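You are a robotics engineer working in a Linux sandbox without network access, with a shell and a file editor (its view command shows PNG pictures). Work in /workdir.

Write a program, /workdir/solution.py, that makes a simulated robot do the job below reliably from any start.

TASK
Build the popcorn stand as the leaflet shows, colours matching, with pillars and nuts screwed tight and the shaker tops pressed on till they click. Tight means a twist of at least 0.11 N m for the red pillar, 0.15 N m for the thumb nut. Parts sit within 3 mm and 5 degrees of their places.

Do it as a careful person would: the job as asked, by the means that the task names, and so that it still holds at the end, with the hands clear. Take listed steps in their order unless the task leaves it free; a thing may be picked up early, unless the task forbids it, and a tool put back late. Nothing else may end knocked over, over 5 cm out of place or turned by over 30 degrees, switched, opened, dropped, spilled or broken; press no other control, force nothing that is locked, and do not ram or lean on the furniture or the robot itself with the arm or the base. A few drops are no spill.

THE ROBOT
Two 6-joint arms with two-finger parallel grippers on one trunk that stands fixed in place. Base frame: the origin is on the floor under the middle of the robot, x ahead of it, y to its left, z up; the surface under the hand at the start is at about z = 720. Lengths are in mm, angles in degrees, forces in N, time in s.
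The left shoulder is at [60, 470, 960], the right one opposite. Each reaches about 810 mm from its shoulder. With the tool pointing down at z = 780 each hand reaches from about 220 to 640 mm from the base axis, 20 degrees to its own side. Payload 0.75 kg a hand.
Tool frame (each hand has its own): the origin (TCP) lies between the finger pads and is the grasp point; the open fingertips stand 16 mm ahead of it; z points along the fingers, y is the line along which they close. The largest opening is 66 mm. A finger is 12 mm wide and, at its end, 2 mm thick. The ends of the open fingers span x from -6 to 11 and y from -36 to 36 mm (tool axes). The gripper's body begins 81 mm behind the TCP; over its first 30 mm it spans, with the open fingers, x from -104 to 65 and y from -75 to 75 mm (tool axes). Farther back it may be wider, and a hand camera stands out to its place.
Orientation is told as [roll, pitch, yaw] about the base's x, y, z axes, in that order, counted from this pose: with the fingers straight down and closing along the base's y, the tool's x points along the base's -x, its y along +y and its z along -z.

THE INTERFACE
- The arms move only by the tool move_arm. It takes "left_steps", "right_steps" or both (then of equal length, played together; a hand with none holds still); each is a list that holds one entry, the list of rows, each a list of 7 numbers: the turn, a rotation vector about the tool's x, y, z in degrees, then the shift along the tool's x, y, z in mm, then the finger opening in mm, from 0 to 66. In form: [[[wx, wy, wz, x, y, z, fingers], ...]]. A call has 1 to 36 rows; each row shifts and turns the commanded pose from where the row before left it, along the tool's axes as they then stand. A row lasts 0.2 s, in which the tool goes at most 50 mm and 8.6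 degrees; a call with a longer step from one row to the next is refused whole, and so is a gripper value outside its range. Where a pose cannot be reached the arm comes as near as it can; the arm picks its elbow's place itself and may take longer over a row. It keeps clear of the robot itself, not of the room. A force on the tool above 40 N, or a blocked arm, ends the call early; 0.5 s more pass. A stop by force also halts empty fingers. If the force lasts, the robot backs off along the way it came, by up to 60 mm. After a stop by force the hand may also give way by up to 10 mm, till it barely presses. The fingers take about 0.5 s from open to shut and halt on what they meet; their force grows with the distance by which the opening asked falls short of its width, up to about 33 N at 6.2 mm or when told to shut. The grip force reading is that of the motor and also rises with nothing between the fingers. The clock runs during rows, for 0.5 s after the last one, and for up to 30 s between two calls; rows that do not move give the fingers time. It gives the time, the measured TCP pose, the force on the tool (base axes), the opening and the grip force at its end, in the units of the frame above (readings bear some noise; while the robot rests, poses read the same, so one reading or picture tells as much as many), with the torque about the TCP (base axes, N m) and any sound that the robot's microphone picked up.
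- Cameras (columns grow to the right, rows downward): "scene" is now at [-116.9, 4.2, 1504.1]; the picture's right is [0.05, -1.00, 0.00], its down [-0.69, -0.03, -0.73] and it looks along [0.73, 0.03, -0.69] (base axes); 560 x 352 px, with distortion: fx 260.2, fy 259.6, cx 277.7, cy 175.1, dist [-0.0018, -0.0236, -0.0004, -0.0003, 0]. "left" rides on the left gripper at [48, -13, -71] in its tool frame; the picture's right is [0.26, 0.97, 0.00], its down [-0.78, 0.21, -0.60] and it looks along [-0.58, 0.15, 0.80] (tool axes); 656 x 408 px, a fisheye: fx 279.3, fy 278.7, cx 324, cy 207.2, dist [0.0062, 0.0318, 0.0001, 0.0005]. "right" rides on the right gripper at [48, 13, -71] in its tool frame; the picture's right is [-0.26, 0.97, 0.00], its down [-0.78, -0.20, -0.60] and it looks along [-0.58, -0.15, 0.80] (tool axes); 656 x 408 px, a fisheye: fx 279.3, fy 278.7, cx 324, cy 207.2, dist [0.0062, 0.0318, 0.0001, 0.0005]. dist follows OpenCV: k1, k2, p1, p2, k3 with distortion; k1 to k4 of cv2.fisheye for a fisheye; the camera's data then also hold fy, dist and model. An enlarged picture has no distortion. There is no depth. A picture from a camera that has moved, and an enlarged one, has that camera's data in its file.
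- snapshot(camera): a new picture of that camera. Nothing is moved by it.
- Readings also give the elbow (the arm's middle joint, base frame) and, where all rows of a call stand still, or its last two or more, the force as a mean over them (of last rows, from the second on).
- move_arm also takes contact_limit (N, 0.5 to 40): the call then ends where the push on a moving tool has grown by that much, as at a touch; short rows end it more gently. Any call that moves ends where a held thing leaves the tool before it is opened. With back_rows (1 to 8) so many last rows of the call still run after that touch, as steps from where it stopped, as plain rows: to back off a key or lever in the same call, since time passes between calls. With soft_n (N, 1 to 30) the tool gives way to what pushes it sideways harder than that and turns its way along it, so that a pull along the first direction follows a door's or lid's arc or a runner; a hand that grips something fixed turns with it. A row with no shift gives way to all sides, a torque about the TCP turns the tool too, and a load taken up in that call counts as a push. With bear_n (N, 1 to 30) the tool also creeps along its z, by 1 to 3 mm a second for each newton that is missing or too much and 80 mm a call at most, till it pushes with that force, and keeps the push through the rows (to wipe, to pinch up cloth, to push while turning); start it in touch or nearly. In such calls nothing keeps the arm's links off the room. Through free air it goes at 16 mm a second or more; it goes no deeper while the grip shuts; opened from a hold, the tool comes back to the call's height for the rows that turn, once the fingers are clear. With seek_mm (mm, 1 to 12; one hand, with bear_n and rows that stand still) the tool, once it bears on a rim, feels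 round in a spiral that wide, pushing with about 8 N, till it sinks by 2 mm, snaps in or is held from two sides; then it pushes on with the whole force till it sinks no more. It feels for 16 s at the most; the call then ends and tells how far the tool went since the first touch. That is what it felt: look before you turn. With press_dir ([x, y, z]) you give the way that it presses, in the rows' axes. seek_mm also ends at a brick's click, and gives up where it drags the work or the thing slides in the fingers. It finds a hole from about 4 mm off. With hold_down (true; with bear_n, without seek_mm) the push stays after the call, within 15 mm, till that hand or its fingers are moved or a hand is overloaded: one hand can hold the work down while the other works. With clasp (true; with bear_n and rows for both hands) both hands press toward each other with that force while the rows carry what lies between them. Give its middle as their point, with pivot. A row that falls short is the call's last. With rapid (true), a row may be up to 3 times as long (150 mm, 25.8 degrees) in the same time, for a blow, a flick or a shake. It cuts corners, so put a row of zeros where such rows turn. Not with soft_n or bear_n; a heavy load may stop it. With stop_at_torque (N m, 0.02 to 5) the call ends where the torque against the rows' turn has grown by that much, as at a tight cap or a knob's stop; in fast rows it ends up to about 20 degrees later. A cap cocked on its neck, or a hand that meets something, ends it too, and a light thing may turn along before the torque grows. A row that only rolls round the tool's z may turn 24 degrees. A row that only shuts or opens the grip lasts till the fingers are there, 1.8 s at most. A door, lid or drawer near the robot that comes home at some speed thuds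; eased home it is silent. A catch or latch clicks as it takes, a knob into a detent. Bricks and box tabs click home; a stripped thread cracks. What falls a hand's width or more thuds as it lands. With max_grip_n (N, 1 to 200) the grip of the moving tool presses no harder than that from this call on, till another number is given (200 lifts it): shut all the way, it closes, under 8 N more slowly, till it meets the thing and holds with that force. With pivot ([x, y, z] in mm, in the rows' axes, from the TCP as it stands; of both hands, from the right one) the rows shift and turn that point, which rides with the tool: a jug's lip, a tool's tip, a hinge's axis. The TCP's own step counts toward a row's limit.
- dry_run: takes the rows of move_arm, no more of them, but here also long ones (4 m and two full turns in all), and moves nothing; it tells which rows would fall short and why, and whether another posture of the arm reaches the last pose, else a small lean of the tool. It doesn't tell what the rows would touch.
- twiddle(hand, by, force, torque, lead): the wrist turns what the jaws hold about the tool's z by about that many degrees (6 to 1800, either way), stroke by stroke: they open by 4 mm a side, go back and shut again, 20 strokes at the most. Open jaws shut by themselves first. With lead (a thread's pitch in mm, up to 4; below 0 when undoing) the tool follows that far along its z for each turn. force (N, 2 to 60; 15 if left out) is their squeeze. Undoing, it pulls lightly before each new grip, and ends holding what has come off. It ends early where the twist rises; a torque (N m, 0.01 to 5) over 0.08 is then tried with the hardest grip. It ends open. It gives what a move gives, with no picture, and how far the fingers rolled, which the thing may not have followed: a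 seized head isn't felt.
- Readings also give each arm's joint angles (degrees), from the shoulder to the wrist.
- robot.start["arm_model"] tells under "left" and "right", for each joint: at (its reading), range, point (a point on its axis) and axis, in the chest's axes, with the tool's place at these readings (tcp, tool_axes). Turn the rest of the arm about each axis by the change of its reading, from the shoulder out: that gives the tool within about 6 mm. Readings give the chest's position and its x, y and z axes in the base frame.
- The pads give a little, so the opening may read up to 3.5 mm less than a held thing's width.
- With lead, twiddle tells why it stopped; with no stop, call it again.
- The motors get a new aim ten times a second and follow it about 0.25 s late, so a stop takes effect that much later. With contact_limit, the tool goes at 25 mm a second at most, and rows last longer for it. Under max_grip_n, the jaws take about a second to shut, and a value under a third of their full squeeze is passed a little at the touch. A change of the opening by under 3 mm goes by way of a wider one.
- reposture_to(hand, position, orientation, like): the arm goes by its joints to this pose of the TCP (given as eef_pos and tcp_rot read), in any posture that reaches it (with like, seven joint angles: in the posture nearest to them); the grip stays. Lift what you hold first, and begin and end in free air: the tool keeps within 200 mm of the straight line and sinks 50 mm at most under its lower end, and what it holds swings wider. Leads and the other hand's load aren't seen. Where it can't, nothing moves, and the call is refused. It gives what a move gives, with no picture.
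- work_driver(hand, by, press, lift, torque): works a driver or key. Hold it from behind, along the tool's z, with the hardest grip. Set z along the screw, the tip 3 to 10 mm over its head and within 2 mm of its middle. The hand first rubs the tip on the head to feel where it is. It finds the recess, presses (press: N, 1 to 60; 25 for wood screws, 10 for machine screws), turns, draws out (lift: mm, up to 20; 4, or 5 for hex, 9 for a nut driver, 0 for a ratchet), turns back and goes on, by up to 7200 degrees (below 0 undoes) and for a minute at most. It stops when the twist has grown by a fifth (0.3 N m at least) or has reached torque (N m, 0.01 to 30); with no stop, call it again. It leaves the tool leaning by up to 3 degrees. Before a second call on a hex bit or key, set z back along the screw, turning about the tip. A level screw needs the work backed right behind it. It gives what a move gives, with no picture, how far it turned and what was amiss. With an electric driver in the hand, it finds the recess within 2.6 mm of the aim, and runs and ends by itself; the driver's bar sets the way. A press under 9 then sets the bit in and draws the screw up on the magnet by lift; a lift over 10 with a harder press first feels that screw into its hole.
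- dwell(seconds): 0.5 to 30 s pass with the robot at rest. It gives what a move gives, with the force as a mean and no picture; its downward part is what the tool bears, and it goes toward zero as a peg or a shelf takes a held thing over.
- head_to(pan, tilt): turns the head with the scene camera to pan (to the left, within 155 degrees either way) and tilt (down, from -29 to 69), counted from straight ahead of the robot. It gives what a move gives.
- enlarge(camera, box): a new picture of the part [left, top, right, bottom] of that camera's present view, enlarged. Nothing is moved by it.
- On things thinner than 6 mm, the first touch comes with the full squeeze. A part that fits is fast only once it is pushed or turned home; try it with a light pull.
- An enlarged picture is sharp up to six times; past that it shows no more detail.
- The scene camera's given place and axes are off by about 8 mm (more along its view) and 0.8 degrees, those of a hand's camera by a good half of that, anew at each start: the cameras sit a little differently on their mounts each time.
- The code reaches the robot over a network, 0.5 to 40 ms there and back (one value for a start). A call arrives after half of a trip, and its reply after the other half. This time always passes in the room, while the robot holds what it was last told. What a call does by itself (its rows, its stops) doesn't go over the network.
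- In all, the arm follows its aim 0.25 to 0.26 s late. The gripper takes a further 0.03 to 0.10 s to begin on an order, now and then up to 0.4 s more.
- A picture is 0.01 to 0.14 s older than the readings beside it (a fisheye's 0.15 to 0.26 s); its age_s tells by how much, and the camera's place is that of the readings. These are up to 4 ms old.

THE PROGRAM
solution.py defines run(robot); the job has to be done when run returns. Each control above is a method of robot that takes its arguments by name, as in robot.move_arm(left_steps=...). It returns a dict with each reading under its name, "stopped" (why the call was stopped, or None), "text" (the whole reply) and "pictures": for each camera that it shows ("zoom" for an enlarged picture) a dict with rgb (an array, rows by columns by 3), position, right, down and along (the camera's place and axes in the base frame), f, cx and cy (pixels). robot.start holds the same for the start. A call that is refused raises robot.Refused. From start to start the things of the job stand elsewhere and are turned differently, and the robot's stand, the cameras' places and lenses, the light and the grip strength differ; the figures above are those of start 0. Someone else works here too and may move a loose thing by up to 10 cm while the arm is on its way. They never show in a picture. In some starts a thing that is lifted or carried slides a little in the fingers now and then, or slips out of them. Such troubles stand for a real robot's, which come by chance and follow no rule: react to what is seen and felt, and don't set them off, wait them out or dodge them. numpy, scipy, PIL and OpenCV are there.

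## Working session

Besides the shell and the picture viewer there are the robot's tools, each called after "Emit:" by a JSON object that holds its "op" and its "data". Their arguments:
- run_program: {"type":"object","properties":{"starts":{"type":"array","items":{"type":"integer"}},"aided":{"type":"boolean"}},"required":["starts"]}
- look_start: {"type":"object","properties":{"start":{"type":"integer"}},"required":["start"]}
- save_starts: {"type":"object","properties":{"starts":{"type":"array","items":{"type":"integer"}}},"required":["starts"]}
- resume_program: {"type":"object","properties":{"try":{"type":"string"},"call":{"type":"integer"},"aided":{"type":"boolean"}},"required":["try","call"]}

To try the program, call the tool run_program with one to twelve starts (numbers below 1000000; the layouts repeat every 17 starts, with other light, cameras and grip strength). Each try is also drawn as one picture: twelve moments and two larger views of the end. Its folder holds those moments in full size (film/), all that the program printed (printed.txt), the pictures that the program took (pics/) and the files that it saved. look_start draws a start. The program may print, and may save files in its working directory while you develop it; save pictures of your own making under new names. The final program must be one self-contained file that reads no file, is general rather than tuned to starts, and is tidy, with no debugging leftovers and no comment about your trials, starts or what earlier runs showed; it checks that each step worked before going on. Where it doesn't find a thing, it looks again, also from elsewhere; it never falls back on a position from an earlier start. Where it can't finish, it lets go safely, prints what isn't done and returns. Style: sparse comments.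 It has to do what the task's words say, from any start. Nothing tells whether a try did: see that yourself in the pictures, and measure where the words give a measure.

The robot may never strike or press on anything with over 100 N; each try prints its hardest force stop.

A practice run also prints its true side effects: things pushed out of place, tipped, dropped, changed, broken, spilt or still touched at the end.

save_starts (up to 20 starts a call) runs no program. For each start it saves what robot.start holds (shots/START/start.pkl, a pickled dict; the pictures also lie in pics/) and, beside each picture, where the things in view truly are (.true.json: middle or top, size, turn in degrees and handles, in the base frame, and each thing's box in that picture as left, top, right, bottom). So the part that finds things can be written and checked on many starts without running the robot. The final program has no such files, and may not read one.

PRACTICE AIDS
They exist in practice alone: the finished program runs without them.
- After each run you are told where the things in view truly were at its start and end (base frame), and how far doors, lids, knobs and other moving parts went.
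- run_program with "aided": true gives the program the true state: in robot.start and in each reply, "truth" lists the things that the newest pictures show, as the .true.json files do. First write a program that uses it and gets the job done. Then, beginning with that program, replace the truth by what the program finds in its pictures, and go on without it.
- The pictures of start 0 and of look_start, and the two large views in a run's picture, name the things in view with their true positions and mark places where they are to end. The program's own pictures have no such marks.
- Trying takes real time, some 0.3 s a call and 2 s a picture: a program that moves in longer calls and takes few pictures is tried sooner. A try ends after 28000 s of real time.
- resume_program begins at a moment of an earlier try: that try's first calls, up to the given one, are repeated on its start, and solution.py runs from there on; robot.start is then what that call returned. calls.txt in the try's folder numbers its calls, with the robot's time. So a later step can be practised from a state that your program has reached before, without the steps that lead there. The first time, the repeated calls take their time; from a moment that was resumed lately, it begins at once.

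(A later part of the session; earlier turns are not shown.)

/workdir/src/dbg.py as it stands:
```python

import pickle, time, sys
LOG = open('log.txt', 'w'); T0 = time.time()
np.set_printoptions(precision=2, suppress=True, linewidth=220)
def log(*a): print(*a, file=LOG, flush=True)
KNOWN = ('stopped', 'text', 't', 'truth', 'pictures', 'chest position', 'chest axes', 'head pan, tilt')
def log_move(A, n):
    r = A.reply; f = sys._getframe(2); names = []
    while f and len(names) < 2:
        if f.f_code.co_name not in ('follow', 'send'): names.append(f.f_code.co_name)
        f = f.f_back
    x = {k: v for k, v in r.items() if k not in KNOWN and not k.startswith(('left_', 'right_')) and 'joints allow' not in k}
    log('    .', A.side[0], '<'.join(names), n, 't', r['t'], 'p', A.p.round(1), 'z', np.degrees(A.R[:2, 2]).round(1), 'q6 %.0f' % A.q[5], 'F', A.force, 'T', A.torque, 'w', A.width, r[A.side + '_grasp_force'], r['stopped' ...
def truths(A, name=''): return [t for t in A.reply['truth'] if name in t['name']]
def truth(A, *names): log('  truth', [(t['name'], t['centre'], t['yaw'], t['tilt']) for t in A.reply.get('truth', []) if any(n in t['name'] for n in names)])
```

Emit:
{"op": "run_program", "data": {"starts": [34,35,36,37,38,39,40,41,42,43,44,45], "aided": true}}

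```text
start 34: the program crashed; ended at 13 s after 21 calls; force stops 0; side effects: none; picture: runs/024_start34/film.png
truly, at the start (base frame, mm): popcorn stand base middle [538.0, 49.0, 736.0], turned 1.0 degrees; tub rack middle [558.0, 295.0, 749.0], turned -90.0 degrees; popcorn sign middle [658.0, 295.0, 775.0], turned -90.0 degrees; blue striped popcorn tub middle [726.0, -474.0, 744.0], turned -147.0 degrees; salt shaker middle [416.0, -237.0, 762.0], turned -173.0 degrees; yellow striped popcorn tub middle [655.0, -281.0, 772.0], turned 4.0 degrees; cheese shaker middle [477.0, -412.0, 762.0], turned 116.0 degrees; red striped popcorn tub middle [557.0, -227.0, 772.0], turned 54.0 degrees; chilli shaker middle [466.0, -326.0, 762.0], turned 165.0 degrees; red pillar middle [351.0, 369.0, 751.0], turned -157.0 degrees; thumb nut middle [369.0, -39.0, 730.0], turned 14.0 degrees; red pillar middle [383.0, 186.0, 751.0], turned -100.0 degrees; thumb nut middle [393.0, 311.0, 730.0], turned 114.0 degrees; blue shaker top middle [358.0, -339.0, 728.0], turned -114.0 degrees; yellow shaker top middle [311.0, -141.0, 728.0], turned -127.0 degrees; red shaker top middle [526.0, -303.0, 737.0], turned -15.0 degrees
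truly, at the end (base frame, mm): popcorn stand base middle [538.0, 49.0, 736.0], turned 1.0 degrees; tub rack middle [558.0, 295.0, 749.0], turned -90.0 degrees; popcorn sign middle [658.0, 295.0, 775.0], turned -90.0 degrees; blue striped popcorn tub middle [726.0, -474.0, 744.0], turned -147.0 degrees; salt shaker middle [416.0, -237.0, 762.0], turned -173.0 degrees; yellow striped popcorn tub middle [655.0, -281.0, 772.0], turned 4.0 degrees; cheese shaker middle [477.0, -412.0, 762.0], turned 116.0 degrees; red striped popcorn tub middle [557.0, -227.0, 772.0], turned 54.0 degrees; chilli shaker middle [466.0, -326.0, 762.0], turned 165.0 degrees; red pillar middle [351.0, 369.0, 751.0], turned -157.0 degrees; thumb nut middle [369.0, -39.0, 730.0], turned 14.0 degrees; red pillar middle [383.0, 186.0, 751.0], turned -100.0 degrees; thumb nut middle [393.0, 311.0, 730.0], turned 114.0 degrees; blue shaker top middle [358.0, -339.0, 728.0], turned -114.0 degrees; yellow shaker top middle [311.0, -141.0, 728.0], turned -127.0 degrees; red shaker top middle [526.0, -303.0, 737.0], turned -15.0 degrees
Traceback (most recent call last):
  File "solution.py", line 800, in run
    r = robot.snapshot(camera=A.side); A.read(r)
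                                       ~~~~~~^^^
  File "solution.py", line 150, in read
    q = get('joint angles')[[0, 1, 3, 4, 5, 6]]
        ~~~^^^^^^^^^^^^^^^^
  File "solution.py", line 149, in get
    return np.array(reply[f'{self.side}_{name}'], float)
                    ~~~~~^^^^^^^^^^^^^^^^^^^^^^^
KeyError: 'left_joint angles'

start 35: the program crashed; ended at 14 s after 20 calls; force stops 0; side effects: none; picture: runs/024_start35/film.png
truly, at the start (base frame, mm): popcorn stand base middle [439.0, -8.0, 736.0], turned -145.0 degrees; tub rack middle [558.0, 295.0, 749.0], turned -90.0 degrees; popcorn sign middle [658.0, 295.0, 775.0], turned -90.0 degrees; blue striped popcorn tub middle [673.0, -264.0, 772.0], turned 14.0 degrees; salt shaker middle [796.0, -381.0, 753.0], turned -94.0 degrees; yellow striped popcorn tub middle [592.0, -271.0, 772.0], turned 1.0 degrees; cheese shaker middle [500.0, -421.0, 762.0], turned -88.0 degrees; red striped popcorn tub middle [462.0, -323.0, 772.0], turned 178.0 degrees; chilli shaker middle [504.0, -195.0, 762.0], turned -59.0 degrees; red pillar middle [360.0, 204.0, 732.0], turned 104.0 degrees; thumb nut middle [461.0, 394.0, 739.0], turned 133.0 degrees; red pillar middle [357.0, 408.0, 751.0], turned -155.0 degrees; thumb nut middle [424.0, 455.0, 730.0], turned 57.0 degrees; blue shaker top middle [630.0, -475.0, 728.0], turned 58.0 degrees; yellow shaker top middle [330.0, -317.0, 728.0], turned 119.0 degrees; red shaker top middle [398.0, -227.0, 734.0], turned -81.0 degrees
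truly, at the end (base frame, mm): popcorn stand base middle [439.0, -8.0, 736.0], turned -145.0 degrees; tub rack middle [558.0, 295.0, 749.0], turned -90.0 degrees; popcorn sign middle [658.0, 295.0, 775.0], turned -90.0 degrees; blue striped popcorn tub middle [673.0, -264.0, 772.0], turned 14.0 degrees; salt shaker middle [796.0, -381.0, 753.0], turned -94.0 degrees; yellow striped popcorn tub middle [592.0, -271.0, 772.0], turned 1.0 degrees; cheese shaker middle [500.0, -421.0, 762.0], turned -88.0 degrees; red striped popcorn tub middle [462.0, -323.0, 772.0], turned 178.0 degrees; chilli shaker middle [504.0, -195.0, 762.0], turned -59.0 degrees; red pillar middle [360.0, 204.0, 732.0], turned 104.0 degrees; thumb nut middle [461.0, 394.0, 739.0], turned 133.0 degrees; red pillar middle [357.0, 408.0, 751.0], turned -155.0 degrees; thumb nut middle [424.0, 455.0, 730.0], turned 57.0 degrees; blue shaker top middle [630.0, -475.0, 728.0], turned 58.0 degrees; yellow shaker top middle [330.0, -317.0, 728.0], turned 119.0 degrees; red shaker top middle [398.0, -227.0, 734.0], turned -81.0 degrees
Traceback (most recent call last):
  File "solution.py", line 800, in run
    r = robot.snapshot(camera=A.side); A.read(r)
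                                       ~~~~~~^^^
  File "solution.py", line 150, in read
    q = get('joint angles')[[0, 1, 3, 4, 5, 6]]
        ~~~^^^^^^^^^^^^^^^^
  File "solution.py", line 149, in get
    return np.array(reply[f'{self.side}_{name}'], float)
                    ~~~~~^^^^^^^^^^^^^^^^^^^^^^^
KeyError: 'left_joint angles'

start 36: the program crashed; ended at 14 s after 16 calls; force stops 0; side effects: none; picture: runs/024_start36/film.png
truly, at the start (base frame, mm): popcorn stand base middle [531.0, 7.0, 736.0], turned -91.0 degrees; tub rack middle [558.0, 295.0, 749.0], turned -90.0 degrees; popcorn sign middle [658.0, 295.0, 775.0], turned -90.0 degrees; blue striped popcorn tub middle [723.0, -287.0, 763.0], turned -23.0 degrees; salt shaker middle [669.0, -422.0, 762.0], turned -82.0 degrees; yellow striped popcorn tub middle [615.0, -294.0, 772.0], turned -12.0 degrees; cheese shaker middle [564.0, -494.0, 753.0], turned 172.0 degrees; red striped popcorn tub middle [304.0, -331.0, 763.0], turned -135.0 degrees; chilli shaker middle [314.0, -58.0, 753.0], turned 57.0 degrees; red pillar middle [387.0, 314.0, 751.0], turned 28.0 degrees; thumb nut middle [436.0, 291.0, 739.0], turned -100.0 degrees; red pillar middle [376.0, 182.0, 751.0], turned -166.0 degrees; thumb nut middle [479.0, 481.0, 730.0], turned -145.0 degrees; blue shaker top middle [399.0, 33.0, 728.0], turned 160.0 degrees; yellow shaker top middle [556.0, -191.0, 737.0], turned -133.0 degrees; red shaker top middle [313.0, -194.0, 728.0], turned -95.0 degrees
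truly, at the end (base frame, mm): popcorn stand base middle [531.0, 7.0, 736.0], turned -91.0 degrees; tub rack middle [558.0, 295.0, 749.0], turned -90.0 degrees; popcorn sign middle [658.0, 295.0, 775.0], turned -90.0 degrees; blue striped popcorn tub middle [723.0, -287.0, 763.0], turned -23.0 degrees; salt shaker middle [669.0, -422.0, 762.0], turned -82.0 degrees; yellow striped popcorn tub middle [615.0, -294.0, 772.0], turned -12.0 degrees; cheese shaker middle [564.0, -494.0, 753.0], turned 172.0 degrees; red striped popcorn tub middle [304.0, -331.0, 763.0], turned -135.0 degrees; chilli shaker middle [314.0, -58.0, 753.0], turned 57.0 degrees; red pillar middle [387.0, 314.0, 751.0], turned 28.0 degrees; thumb nut middle [436.0, 291.0, 739.0], turned -100.0 degrees; red pillar middle [376.0, 182.0, 751.0], turned -166.0 degrees; thumb nut middle [479.0, 481.0, 730.0], turned -145.0 degrees; blue shaker top middle [399.0, 33.0, 728.0], turned 160.0 degrees; yellow shaker top middle [556.0, -191.0, 737.0], turned -133.0 degrees; red shaker top middle [313.0, -194.0, 728.0], turned -95.0 degrees
Traceback (most recent call last):
  File "solution.py", line 800, in run
    r = robot.snapshot(camera=A.side); A.read(r)
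                                       ~~~~~~^^^
  File "solution.py", line 150, in read
    q = get('joint angles')[[0, 1, 3, 4, 5, 6]]
        ~~~^^^^^^^^^^^^^^^^
  File "solution.py", line 149, in get
    return np.array(reply[f'{self.side}_{name}'], float)
                    ~~~~~^^^^^^^^^^^^^^^^^^^^^^^
KeyError: 'left_joint angles'

start 37: the program crashed; ended at 13 s after 15 calls; force stops 0; side effects: none; picture: runs/024_start37/film.png
truly, at the start (base frame, mm): popcorn stand base middle [509.0, -6.0, 736.0], turned -97.0 degrees; tub rack middle [558.0, 295.0, 749.0], turned -90.0 degrees; popcorn sign middle [658.0, 295.0, 775.0], turned -90.0 degrees; blue striped popcorn tub middle [463.0, -295.0, 772.0], turned -126.0 degrees; salt shaker middle [770.0, -264.0, 753.0], turned -21.0 degrees; yellow striped popcorn tub middle [597.0, -220.0, 772.0], turned 23.0 degrees; cheese shaker middle [613.0, -344.0, 762.0], turned 126.0 degrees; red striped popcorn tub middle [731.0, -504.0, 763.0], turned -149.0 degrees; chilli shaker middle [649.0, -84.0, 753.0], turned 102.0 degrees; red pillar middle [517.0, 463.0, 733.0], turned 178.0 degrees; thumb nut middle [368.0, 416.0, 730.0], turned -97.0 degrees; red pillar middle [371.0, 166.0, 751.0], turned 53.0 degrees; blue shaker top middle [420.0, -211.0, 737.0], turned -177.0 degrees; yellow shaker top middle [332.0, -95.0, 728.0], turned -14.0 degrees; red shaker top middle [420.0, -433.0, 734.0], turned -44.0 degrees; green parts board middle [550.0, -305.0, 724.0], turned -90.0 degrees
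truly, at the end (base frame, mm): popcorn stand base middle [509.0, -6.0, 736.0], turned -97.0 degrees; tub rack middle [558.0, 295.0, 749.0], turned -90.0 degrees; popcorn sign middle [658.0, 295.0, 775.0], turned -90.0 degrees; blue striped popcorn tub middle [463.0, -295.0, 772.0], turned -126.0 degrees; salt shaker middle [770.0, -264.0, 753.0], turned -21.0 degrees; yellow striped popcorn tub middle [597.0, -220.0, 772.0], turned 23.0 degrees; cheese shaker middle [613.0, -344.0, 762.0], turned 126.0 degrees; red striped popcorn tub middle [731.0, -504.0, 763.0], turned -149.0 degrees; chilli shaker middle [649.0, -84.0, 753.0], turned 102.0 degrees; red pillar middle [517.0, 463.0, 733.0], turned 178.0 degrees; thumb nut middle [368.0, 416.0, 730.0], turned -97.0 degrees; red pillar middle [371.0, 166.0, 751.0], turned 53.0 degrees; blue shaker top middle [420.0, -211.0, 737.0], turned -177.0 degrees; yellow shaker top middle [332.0, -95.0, 728.0], turned -14.0 degrees; red shaker top middle [420.0, -433.0, 734.0], turned -44.0 degrees; grey parts board middle [550.0, 295.0, 733.0], turned -90.0 degrees
Traceback (most recent call last):
  File "solution.py", line 800, in run
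    r = robot.snapshot(camera=A.side); A.read(r)
                                       ~~~~~~^^^
  File "solution.py", line 150, in read
    q = get('joint angles')[[0, 1, 3, 4, 5, 6]]
        ~~~^^^^^^^^^^^^^^^^
  File "solution.py", line 149, in get
    return np.array(reply[f'{self.side}_{name}'], float)
                    ~~~~~^^^^^^^^^^^^^^^^^^^^^^^
KeyError: 'left_joint angles'

start 38: the program crashed; ended at 12 s after 16 calls; force stops 0; side effects: none; picture: runs/024_start38/film.png
truly, at the start (base frame, mm): popcorn stand base middle [530.0, -5.0, 736.0], turned -90.0 degrees; tub rack middle [558.0, 295.0, 749.0], turned -90.0 degrees; popcorn sign middle [658.0, 295.0, 775.0], turned -90.0 degrees; blue striped popcorn tub middle [599.0, -489.0, 744.0], turned 5.0 degrees; salt shaker middle [651.0, -59.0, 753.0], turned 98.0 degrees; yellow striped popcorn tub middle [654.0, -537.0, 763.0], turned 109.0 degrees; cheese shaker middle [375.0, -392.0, 753.0], turned 54.0 degrees; red striped popcorn tub middle [360.0, -480.0, 763.0], turned -18.0 degrees; chilli shaker middle [363.0, -220.0, 753.0], turned -107.0 degrees; red pillar middle [382.0, 330.0, 751.0], turned 141.0 degrees; red pillar middle [726.0, 245.0, 751.0], turned -146.0 degrees; thumb nut middle [415.0, -41.0, 730.0], turned -147.0 degrees; blue shaker top middle [306.0, 28.0, 728.0], turned 61.0 degrees; yellow shaker top middle [654.0, -355.0, 737.0], turned 49.0 degrees; red shaker top middle [495.0, -265.0, 737.0], turned -41.0 degrees; green parts board middle [550.0, -305.0, 724.0], turned -90.0 degrees
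truly, at the end (base frame, mm): popcorn stand base middle [530.0, -5.0, 736.0], turned -90.0 degrees; tub rack middle [558.0, 295.0, 749.0], turned -90.0 degrees; popcorn sign middle [658.0, 295.0, 775.0], turned -90.0 degrees; blue striped popcorn tub middle [599.0, -489.0, 744.0], turned 5.0 degrees; salt shaker middle [651.0, -59.0, 753.0], turned 98.0 degrees; yellow striped popcorn tub middle [654.0, -537.0, 763.0], turned 109.0 degrees; cheese shaker middle [375.0, -392.0, 753.0], turned 54.0 degrees; red striped popcorn tub middle [360.0, -480.0, 763.0], turned -18.0 degrees; chilli shaker middle [363.0, -220.0, 753.0], turned -107.0 degrees; red pillar middle [382.0, 330.0, 751.0], turned 141.0 degrees; red pillar middle [726.0, 245.0, 751.0], turned -146.0 degrees; thumb nut middle [415.0, -41.0, 730.0], turned -147.0 degrees; blue shaker top middle [306.0, 28.0, 728.0], turned 61.0 degrees; yellow shaker top middle [654.0, -355.0, 737.0], turned 49.0 degrees; red shaker top middle [495.0, -265.0, 737.0], turned -41.0 degrees; leaflet middle [786.0, -5.0, 853.0], turned -90.0 degrees
Traceback (most recent call last):
  File "solution.py", line 800, in run
    r = robot.snapshot(camera=A.side); A.read(r)
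                                       ~~~~~~^^^
  File "solution.py", line 150, in read
    q = get('joint angles')[[0, 1, 3, 4, 5, 6]]
        ~~~^^^^^^^^^^^^^^^^
  File "solution.py", line 149, in get
    return np.array(reply[f'{self.side}_{name}'], float)
                    ~~~~~^^^^^^^^^^^^^^^^^^^^^^^
KeyError: 'left_joint angles'

start 39: the program crashed; ended at 13 s after 20 calls; force stops 0; side effects: none; picture: runs/024_start39/film.png
truly, at the start (base frame, mm): popcorn stand base middle [331.0, -117.0, 736.0], turned -4.0 degrees; tub rack middle [558.0, 195.0, 749.0], turned -90.0 degrees; popcorn sign middle [658.0, 195.0, 775.0], turned -90.0 degrees; blue striped popcorn tub middle [757.0, -377.0, 763.0], turned -59.0 degrees; salt shaker middle [538.0, -602.0, 739.0], turned 6.0 degrees; yellow striped popcorn tub middle [521.0, -462.0, 772.0], turned -170.0 degrees; cheese shaker middle [736.0, -461.0, 753.0], turned -102.0 degrees; red striped popcorn tub middle [614.0, -138.0, 763.0], turned 31.0 degrees; chilli shaker middle [435.0, -299.0, 762.0], turned -20.0 degrees; red pillar middle [390.0, 124.0, 751.0], turned 155.0 degrees; thumb nut middle [608.0, 33.0, 730.0], turned 5.0 degrees; red pillar middle [436.0, 30.0, 751.0], turned 176.0 degrees; thumb nut middle [363.0, 273.0, 730.0], turned -119.0 degrees; blue shaker top middle [420.0, -569.0, 728.0], turned 36.0 degrees; yellow shaker top middle [731.0, -530.0, 728.0], turned 122.0 degrees; red shaker top middle [294.0, -439.0, 728.0], turned 137.0 degrees
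truly, at the end (base frame, mm): popcorn stand base middle [331.0, -117.0, 736.0], turned -4.0 degrees; tub rack middle [558.0, 195.0, 749.0], turned -90.0 degrees; popcorn sign middle [658.0, 195.0, 775.0], turned -90.0 degrees; blue striped popcorn tub middle [757.0, -377.0, 763.0], turned -59.0 degrees; salt shaker middle [538.0, -602.0, 739.0], turned 6.0 degrees; yellow striped popcorn tub middle [521.0, -462.0, 772.0], turned -170.0 degrees; cheese shaker middle [736.0, -461.0, 753.0], turned -102.0 degrees; red striped popcorn tub middle [614.0, -138.0, 763.0], turned 31.0 degrees; chilli shaker middle [435.0, -299.0, 762.0], turned -20.0 degrees; red pillar middle [390.0, 124.0, 751.0], turned 155.0 degrees; thumb nut middle [608.0, 33.0, 730.0], turned 5.0 degrees; red pillar middle [436.0, 30.0, 751.0], turned 176.0 degrees; thumb nut middle [363.0, 273.0, 730.0], turned -119.0 degrees; blue shaker top middle [420.0, -569.0, 728.0], turned 36.0 degrees; yellow shaker top middle [731.0, -530.0, 728.0], turned 122.0 degrees; red shaker top middle [294.0, -439.0, 728.0], turned 137.0 degrees
Traceback (most recent call last):
  File "solution.py", line 800, in run
    r = robot.snapshot(camera=A.side); A.read(r)
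                                       ~~~~~~^^^
  File "solution.py", line 150, in read
    q = get('joint angles')[[0, 1, 3, 4, 5, 6]]
        ~~~^^^^^^^^^^^^^^^^
  File "solution.py", line 149, in get
    return np.array(reply[f'{self.side}_{name}'], float)
                    ~~~~~^^^^^^^^^^^^^^^^^^^^^^^
KeyError: 'left_joint angles'

start 40: the program crashed; ended at 13 s after 21 calls; force stops 0; side effects: none; picture: runs/024_start40/film.png
truly, at the start (base frame, mm): popcorn stand base middle [450.0, 17.0, 736.0], turned 180.0 degrees; tub rack middle [558.0, 295.0, 749.0], turned -90.0 degrees; popcorn sign middle [658.0, 295.0, 775.0], turned -90.0 degrees; blue striped popcorn tub middle [639.0, -195.0, 772.0], turned -93.0 degrees; salt shaker middle [366.0, -127.0, 753.0], turned -133.0 degrees; yellow striped popcorn tub middle [299.0, -349.0, 763.0], turned 86.0 degrees; cheese shaker middle [646.0, -355.0, 762.0], turned 138.0 degrees; red striped popcorn tub middle [480.0, -420.0, 772.0], turned 82.0 degrees; chilli shaker middle [786.0, -308.0, 753.0], turned -41.0 degrees; red pillar middle [478.0, 176.0, 760.0], turned 173.0 degrees; thumb nut middle [417.0, 460.0, 730.0], turned 39.0 degrees; red pillar middle [640.0, 133.0, 751.0], turned -56.0 degrees; blue shaker top middle [651.0, -500.0, 728.0], turned 71.0 degrees; yellow shaker top middle [650.0, -77.0, 728.0], turned -167.0 degrees; red shaker top middle [344.0, -244.0, 728.0], turned -142.0 degrees; grey parts board middle [550.0, 295.0, 733.0], turned -90.0 degrees
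truly, at the end (base frame, mm): popcorn stand base middle [450.0, 17.0, 736.0], turned 180.0 degrees; tub rack middle [558.0, 295.0, 749.0], turned -90.0 degrees; popcorn sign middle [658.0, 295.0, 775.0], turned -90.0 degrees; blue striped popcorn tub middle [639.0, -195.0, 772.0], turned -93.0 degrees; salt shaker middle [366.0, -127.0, 753.0], turned -133.0 degrees; yellow striped popcorn tub middle [299.0, -349.0, 763.0], turned 86.0 degrees; cheese shaker middle [646.0, -355.0, 762.0], turned 138.0 degrees; red striped popcorn tub middle [480.0, -420.0, 772.0], turned 82.0 degrees; chilli shaker middle [786.0, -308.0, 753.0], turned -41.0 degrees; red pillar middle [478.0, 176.0, 760.0], turned 173.0 degrees; red pillar middle [640.0, 133.0, 751.0], turned -56.0 degrees; blue shaker top middle [651.0, -500.0, 728.0], turned 71.0 degrees; yellow shaker top middle [650.0, -77.0, 728.0], turned -167.0 degrees; red shaker top middle [344.0, -244.0, 728.0], turned -142.0 degrees; grey parts board middle [550.0, 295.0, 733.0], turned -90.0 degrees
Traceback (most recent call last):
  File "solution.py", line 800, in run
    r = robot.snapshot(camera=A.side); A.read(r)
                                       ~~~~~~^^^
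  File "solution.py", line 150, in read
    q = get('joint angles')[[0, 1, 3, 4, 5, 6]]
        ~~~^^^^^^^^^^^^^^^^
  File "solution.py", line 149, in get
    return np.array(reply[f'{self.side}_{name}'], float)
                    ~~~~~^^^^^^^^^^^^^^^^^^^^^^^
KeyError: 'left_joint angles'

start 41: the program crashed; ended at 12 s after 21 calls; force stops 0; side effects: none; picture: runs/024_start41/film.png
truly, at the start (base frame, mm): popcorn stand base middle [537.0, 1.0, 736.0], turned -81.0 degrees; tub rack middle [558.0, 295.0, 749.0], turned -90.0 degrees; popcorn sign middle [658.0, 295.0, 775.0], turned -90.0 degrees; blue striped popcorn tub middle [786.0, -392.0, 763.0], turned 174.0 degrees; salt shaker middle [564.0, -495.0, 739.0], turned -178.0 degrees; yellow striped popcorn tub middle [611.0, -344.0, 772.0], turned -150.0 degrees; cheese shaker middle [421.0, -526.0, 753.0], turned -94.0 degrees; red striped popcorn tub middle [448.0, -248.0, 772.0], turned -129.0 degrees; chilli shaker middle [581.0, -187.0, 762.0], turned -128.0 degrees; red pillar middle [439.0, 468.0, 751.0], turned -133.0 degrees; thumb nut middle [376.0, 90.0, 730.0], turned 2.0 degrees; red pillar middle [478.0, 350.0, 760.0], turned -96.0 degrees; thumb nut middle [391.0, 402.0, 730.0], turned -136.0 degrees; blue shaker top middle [347.0, -428.0, 728.0], turned -11.0 degrees; yellow shaker top middle [349.0, -214.0, 728.0], turned 94.0 degrees; red shaker top middle [323.0, -362.0, 728.0], turned 173.0 degrees
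truly, at the end (base frame, mm): popcorn stand base middle [537.0, 1.0, 736.0], turned -81.0 degrees; tub rack middle [558.0, 295.0, 749.0], turned -90.0 degrees; popcorn sign middle [658.0, 295.0, 775.0], turned -90.0 degrees; blue striped popcorn tub middle [786.0, -392.0, 763.0], turned 174.0 degrees; salt shaker middle [564.0, -495.0, 739.0], turned -178.0 degrees; yellow striped popcorn tub middle [611.0, -344.0, 772.0], turned -150.0 degrees; cheese shaker middle [421.0, -526.0, 753.0], turned -94.0 degrees; red striped popcorn tub middle [448.0, -248.0, 772.0], turned -129.0 degrees; chilli shaker middle [581.0, -187.0, 762.0], turned -128.0 degrees; red pillar middle [439.0, 468.0, 751.0], turned -133.0 degrees; thumb nut middle [376.0, 90.0, 730.0], turned 2.0 degrees; red pillar middle [478.0, 350.0, 760.0], turned -96.0 degrees; thumb nut middle [391.0, 402.0, 730.0], turned -136.0 degrees; blue shaker top middle [347.0, -428.0, 728.0], turned -11.0 degrees; yellow shaker top middle [349.0, -214.0, 728.0], turned 94.0 degrees; red shaker top middle [323.0, -362.0, 728.0], turned 173.0 degrees
Traceback (most recent call last):
  File "solution.py", line 800, in run
    r = robot.snapshot(camera=A.side); A.read(r)
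                                       ~~~~~~^^^
  File "solution.py", line 150, in read
    q = get('joint angles')[[0, 1, 3, 4, 5, 6]]
        ~~~^^^^^^^^^^^^^^^^
  File "solution.py", line 149, in get
    return np.array(reply[f'{self.side}_{name}'], float)
                    ~~~~~^^^^^^^^^^^^^^^^^^^^^^^
KeyError: 'left_joint angles'

start 42: the program crashed; ended at 13 s after 16 calls; force stops 0; side effects: none; picture: runs/024_start42/film.png
truly, at the start (base frame, mm): popcorn stand base middle [538.0, 1.0, 736.0], turned -90.0 degrees; tub rack middle [589.0, 304.0, 749.0], turned -92.0 degrees; popcorn sign middle [690.0, 301.0, 775.0], turned -92.0 degrees; blue striped popcorn tub middle [332.0, -351.0, 763.0], turned -106.0 degrees; salt shaker middle [671.0, -478.0, 753.0], turned -131.0 degrees; yellow striped popcorn tub middle [595.0, -339.0, 772.0], turned 16.0 degrees; cheese shaker middle [483.0, -231.0, 762.0], turned 42.0 degrees; red striped popcorn tub middle [446.0, -419.0, 772.0], turned -105.0 degrees; chilli shaker middle [327.0, 39.0, 753.0], turned 22.0 degrees; red pillar middle [456.0, 421.0, 760.0], turned -119.0 degrees; thumb nut middle [376.0, 249.0, 730.0], turned 2.0 degrees; red pillar middle [363.0, 379.0, 751.0], turned -36.0 degrees; thumb nut middle [371.0, -59.0, 730.0], turned -167.0 degrees; yellow shaker top middle [598.0, -203.0, 737.0], turned 37.0 degrees; red shaker top middle [297.0, -98.0, 728.0], turned -35.0 degrees; green parts board middle [562.0, -295.0, 724.0], turned -92.0 degrees
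truly, at the end (base frame, mm): popcorn stand base middle [538.0, 1.0, 736.0], turned -90.0 degrees; tub rack middle [589.0, 304.0, 749.0], turned -92.0 degrees; popcorn sign middle [690.0, 301.0, 775.0], turned -92.0 degrees; blue striped popcorn tub middle [332.0, -351.0, 763.0], turned -106.0 degrees; salt shaker middle [671.0, -478.0, 753.0], turned -131.0 degrees; yellow striped popcorn tub middle [595.0, -339.0, 772.0], turned 16.0 degrees; cheese shaker middle [483.0, -231.0, 762.0], turned 42.0 degrees; red striped popcorn tub middle [446.0, -419.0, 772.0], turned -105.0 degrees; chilli shaker middle [327.0, 39.0, 753.0], turned 22.0 degrees; red pillar middle [456.0, 421.0, 760.0], turned -119.0 degrees; thumb nut middle [376.0, 249.0, 730.0], turned 2.0 degrees; red pillar middle [363.0, 379.0, 751.0], turned -36.0 degrees; thumb nut middle [371.0, -59.0, 730.0], turned -167.0 degrees; blue shaker top middle [675.0, -395.0, 737.0], turned -40.0 degrees; yellow shaker top middle [598.0, -203.0, 737.0], turned 37.0 degrees; red shaker top middle [297.0, -98.0, 728.0], turned -35.0 degrees
Traceback (most recent call last):
  File "solution.py", line 800, in run
    r = robot.snapshot(camera=A.side); A.read(r)
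                                       ~~~~~~^^^
  File "solution.py", line 150, in read
    q = get('joint angles')[[0, 1, 3, 4, 5, 6]]
        ~~~^^^^^^^^^^^^^^^^
  File "solution.py", line 149, in get
    return np.array(reply[f'{self.side}_{name}'], float)
                    ~~~~~^^^^^^^^^^^^^^^^^^^^^^^
KeyError: 'left_joint angles'

start 43: the program crashed; ended at 13 s after 20 calls; force stops 0; side effects: none; picture: runs/024_start43/film.png
truly, at the start (base frame, mm): popcorn stand base middle [443.0, 8.0, 736.0], turned -175.0 degrees; tub rack middle [558.0, 295.0, 749.0], turned -90.0 degrees; popcorn sign middle [658.0, 295.0, 775.0], turned -90.0 degrees; blue striped popcorn tub middle [496.0, -393.0, 772.0], turned -20.0 degrees; salt shaker middle [557.0, -500.0, 753.0], turned 16.0 degrees; yellow striped popcorn tub middle [624.0, -186.0, 772.0], turned 30.0 degrees; cheese shaker middle [365.0, -141.0, 753.0], turned 165.0 degrees; red striped popcorn tub middle [781.0, -267.0, 763.0], turned 177.0 degrees; chilli shaker middle [632.0, 44.0, 753.0], turned 61.0 degrees; red pillar middle [365.0, 265.0, 732.0], turned -93.0 degrees; thumb nut middle [377.0, 170.0, 730.0], turned -95.0 degrees; red pillar middle [430.0, 422.0, 760.0], turned 58.0 degrees; thumb nut middle [450.0, 237.0, 739.0], turned -27.0 degrees; blue shaker top middle [453.0, -147.0, 728.0], turned -169.0 degrees; yellow shaker top middle [471.0, -207.0, 737.0], turned 93.0 degrees; red shaker top middle [403.0, -300.0, 735.0], turned 116.0 degrees
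truly, at the end (base frame, mm): popcorn stand base middle [443.0, 8.0, 736.0], turned -175.0 degrees; tub rack middle [558.0, 295.0, 749.0], turned -90.0 degrees; popcorn sign middle [658.0, 295.0, 775.0], turned -90.0 degrees; blue striped popcorn tub middle [496.0, -393.0, 772.0], turned -20.0 degrees; salt shaker middle [557.0, -500.0, 753.0], turned 16.0 degrees; yellow striped popcorn tub middle [624.0, -186.0, 772.0], turned 30.0 degrees; cheese shaker middle [365.0, -141.0, 753.0], turned 165.0 degrees; red striped popcorn tub middle [781.0, -267.0, 763.0], turned 177.0 degrees; chilli shaker middle [632.0, 44.0, 753.0], turned 61.0 degrees; thumb nut middle [377.0, 170.0, 730.0], turned -95.0 degrees; red pillar middle [430.0, 422.0, 760.0], turned 58.0 degrees; thumb nut middle [450.0, 237.0, 739.0], turned -27.0 degrees; blue shaker top middle [453.0, -147.0, 728.0], turned -169.0 degrees; yellow shaker top middle [471.0, -207.0, 737.0], turned 93.0 degrees; red shaker top middle [403.0, -300.0, 735.0], turned 116.0 degrees; grey parts board middle [550.0, 295.0, 733.0], turned -90.0 degrees
Traceback (most recent call last):
  File "solution.py", line 800, in run
    r = robot.snapshot(camera=A.side); A.read(r)
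                                       ~~~~~~^^^
  File "solution.py", line 150, in read
    q = get('joint angles')[[0, 1, 3, 4, 5, 6]]
        ~~~^^^^^^^^^^^^^^^^
  File "solution.py", line 149, in get
    return np.array(reply[f'{self.side}_{name}'], float)
                    ~~~~~^^^^^^^^^^^^^^^^^^^^^^^
KeyError: 'left_joint angles'

start 44: the program crashed; ended at 14 s after 16 calls; force stops 0; side effects: none; picture: runs/024_start44/film.png
truly, at the start (base frame, mm): popcorn stand base middle [557.0, -3.0, 736.0], turned -90.0 degrees; tub rack middle [558.0, 295.0, 749.0], turned -90.0 degrees; popcorn sign middle [658.0, 295.0, 775.0], turned -90.0 degrees; blue striped popcorn tub middle [475.0, -190.0, 772.0], turned -74.0 degrees; salt shaker middle [738.0, -484.0, 753.0], turned -66.0 degrees; yellow striped popcorn tub middle [426.0, -296.0, 772.0], turned -161.0 degrees; cheese shaker middle [607.0, -374.0, 762.0], turned -94.0 degrees; red striped popcorn tub middle [763.0, -291.0, 763.0], turned 78.0 degrees; chilli shaker middle [631.0, -176.0, 762.0], turned 11.0 degrees; red pillar middle [364.0, 216.0, 751.0], turned 116.0 degrees; thumb nut middle [356.0, 95.0, 730.0], turned 16.0 degrees; red pillar middle [465.0, 270.0, 760.0], turned -97.0 degrees; thumb nut middle [463.0, 348.0, 739.0], turned 89.0 degrees; blue shaker top middle [561.0, -447.0, 733.0], turned 44.0 degrees; yellow shaker top middle [338.0, -368.0, 728.0], turned 17.0 degrees; red shaker top middle [354.0, -173.0, 728.0], turned 75.0 degrees
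truly, at the end (base frame, mm): popcorn stand base middle [557.0, -3.0, 736.0], turned -90.0 degrees; tub rack middle [558.0, 295.0, 749.0], turned -90.0 degrees; popcorn sign middle [658.0, 295.0, 775.0], turned -90.0 degrees; blue striped popcorn tub middle [475.0, -190.0, 772.0], turned -74.0 degrees; salt shaker middle [738.0, -484.0, 753.0], turned -66.0 degrees; yellow striped popcorn tub middle [426.0, -296.0, 772.0], turned -161.0 degrees; cheese shaker middle [607.0, -374.0, 762.0], turned -94.0 degrees; red striped popcorn tub middle [763.0, -291.0, 763.0], turned 78.0 degrees; chilli shaker middle [631.0, -176.0, 762.0], turned 11.0 degrees; red pillar middle [364.0, 216.0, 751.0], turned 116.0 degrees; thumb nut middle [356.0, 95.0, 730.0], turned 16.0 degrees; red pillar middle [465.0, 270.0, 760.0], turned -97.0 degrees; thumb nut middle [463.0, 348.0, 739.0], turned 89.0 degrees; blue shaker top middle [561.0, -447.0, 733.0], turned 44.0 degrees; yellow shaker top middle [338.0, -368.0, 728.0], turned 17.0 degrees; red shaker top middle [354.0, -173.0, 728.0], turned 75.0 degrees
Traceback (most recent call last):
  File "solution.py", line 800, in run
    r = robot.snapshot(camera=A.side); A.read(r)
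                                       ~~~~~~^^^
  File "solution.py", line 150, in read
    q = get('joint angles')[[0, 1, 3, 4, 5, 6]]
        ~~~^^^^^^^^^^^^^^^^
  File "solution.py", line 149, in get
    return np.array(reply[f'{self.side}_{name}'], float)
                    ~~~~~^^^^^^^^^^^^^^^^^^^^^^^
KeyError: 'left_joint angles'

start 45: the program crashed; ended at 12 s after 16 calls; force stops 0; side effects: none; picture: runs/024_start45/film.png
truly, at the start (base frame, mm): popcorn stand base middle [537.0, -15.0, 736.0], turned -93.0 degrees; tub rack middle [558.0, 295.0, 749.0], turned -90.0 degrees; popcorn sign middle [658.0, 295.0, 775.0], turned -90.0 degrees; blue striped popcorn tub middle [421.0, -282.0, 772.0], turned -117.0 degrees; salt shaker middle [519.0, -202.0, 762.0], turned -48.0 degrees; yellow striped popcorn tub middle [792.0, -298.0, 763.0], turned -34.0 degrees; cheese shaker middle [369.0, -365.0, 753.0], turned 103.0 degrees; red striped popcorn tub middle [599.0, -359.0, 772.0], turned -42.0 degrees; chilli shaker middle [371.0, 31.0, 753.0], turned 158.0 degrees; red pillar middle [366.0, 367.0, 732.0], turned -89.0 degrees; thumb nut middle [359.0, 221.0, 730.0], turned 14.0 degrees; red pillar middle [366.0, 424.0, 751.0], turned -80.0 degrees; thumb nut middle [474.0, 416.0, 739.0], turned -104.0 degrees; blue shaker top middle [350.0, -166.0, 728.0], turned -140.0 degrees; yellow shaker top middle [605.0, -506.0, 728.0], turned 4.0 degrees; red shaker top middle [486.0, -526.0, 728.0], turned 50.0 degrees
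truly, at the end (base frame, mm): popcorn stand base middle [537.0, -15.0, 736.0], turned -93.0 degrees; tub rack middle [558.0, 295.0, 749.0], turned -90.0 degrees; popcorn sign middle [658.0, 295.0, 775.0], turned -90.0 degrees; blue striped popcorn tub middle [421.0, -282.0, 772.0], turned -117.0 degrees; salt shaker middle [519.0, -202.0, 762.0], turned -48.0 degrees; yellow striped popcorn tub middle [792.0, -298.0, 763.0], turned -34.0 degrees; cheese shaker middle [369.0, -365.0, 753.0], turned 103.0 degrees; red striped popcorn tub middle [599.0, -359.0, 772.0], turned -42.0 degrees; chilli shaker middle [371.0, 31.0, 753.0], turned 158.0 degrees; red pillar middle [366.0, 367.0, 732.0], turned -89.0 degrees; thumb nut middle [359.0, 221.0, 730.0], turned 14.0 degrees; red pillar middle [366.0, 424.0, 751.0], turned -80.0 degrees; thumb nut middle [474.0, 416.0, 739.0], turned -104.0 degrees; blue shaker top middle [350.0, -166.0, 728.0], turned -140.0 degrees; yellow shaker top middle [605.0, -506.0, 728.0], turned 4.0 degrees; red shaker top middle [486.0, -526.0, 728.0], turned 50.0 degrees
Traceback (most recent call last):
  File "solution.py", line 800, in run
    r = robot.snapshot(camera=A.side); A.read(r)
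                                       ~~~~~~^^^
  File "solution.py", line 150, in read
    q = get('joint angles')[[0, 1, 3, 4, 5, 6]]
        ~~~^^^^^^^^^^^^^^^^
  File "solution.py", line 149, in get
    return np.array(reply[f'{self.side}_{name}'], float)
                    ~~~~~^^^^^^^^^^^^^^^^^^^^^^^
KeyError: 'left_joint angles'
```

```bash
cd /workdir; ls runs | tail -12; for d in runs/024*; do stat -c '%y' $d/d.pkl; done
```

```text
024_start34
024_start35
024_start36
024_start37
024_start38
024_start39
024_start40
024_start41
024_start42
024_start43
024_start44
024_start45stat: cannot statx 'runs/024_start34/d.pkl': No such file or directory
stat: cannot statx 'runs/024_start35/d.pkl': No such file or directory
stat: cannot statx 'runs/024_start36/d.pkl': No such file or directory
stat: cannot statx 'runs/024_start37/d.pkl': No such file or directory
stat: cannot statx 'runs/024_start38/d.pkl': No such file or directory
stat: cannot statx 'runs/024_start39/d.pkl': No such file or directory
stat: cannot statx 'runs/024_start40/d.pkl': No such file or directory
stat: cannot statx 'runs/024_start41/d.pkl': No such file or directory
stat: cannot statx 'runs/024_start42/d.pkl': No such file or directory
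stat: cannot statx 'runs/024_start43/d.pkl': No such file or directory
stat: cannot statx 'runs/024_start44/d.pkl': No such file or directory
stat: cannot statx 'runs/024_start45/d.pkl': No such file or directory
```

```bash
cd /workdir && sed -i 's/r = robot.snapshot(camera=A.side); A.read(r)/r = robot.snapshot(camera=A.side)/' /tmp/exp.py && cat src/a_arm.py src/b_shapes.py src/c_vision.py src/dbg.py src/lab2.py /tmp/exp.py > solution.py; python - <<'E'
import json,glob
seen=set()
for f in glob.glob('/workdir/shots/*/pics/*.true.json')+glob.glob('/workdir/runs/*/pics/*.true.json'):
    for t in json.load(open(f))['things']:
        if t['name'] not in seen and not any(k in t['name'] for k in('shaker','tub','nut','pillar')):
            seen.add(t['name']);print(f,t)
E
```

```text
/workdir/shots/3/pics/000_scene.true.json {'name': 'popcorn stand base', 'centre': [509.0, -5.0, 736.0], 'size': [270.0, 165.0, 31.0], 'yaw': -97.0, 'tilt': 0, 'foot_top_z': [720.0, 751.0], 'box': [232, 113, 318, 160]}
/workdir/shots/3/pics/000_scene.true.json {'name': 'popcorn sign', 'centre': [658.0, 295.0, 775.0], 'size': [130.0, 4.0, 92.0], 'yaw': -90.0, 'tilt': 2, 'foot_top_z': [729.0, 821.0], 'box': [167, 85, 204, 101]}
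/workdir/shots/3/pics/000_scene.true.json {'name': 'green parts board', 'centre': [550.0, -305.0, 724.0], 'size': [260.0, 280.0, 9.0], 'yaw': -90.0, 'tilt': 0, 'foot_top_z': [720.0, 729.0], 'box': [321, 97, 407, 160]}
/workdir/shots/8/pics/000_scene.true.json {'name': 'grey parts board', 'centre': [581.0, 305.0, 733.0], 'size': [260.0, 280.0, 27.0], 'yaw': -92.0, 'tilt': 0, 'foot_top_z': [720.0, 747.0], 'box': [173, 70, 261, 137]}
```

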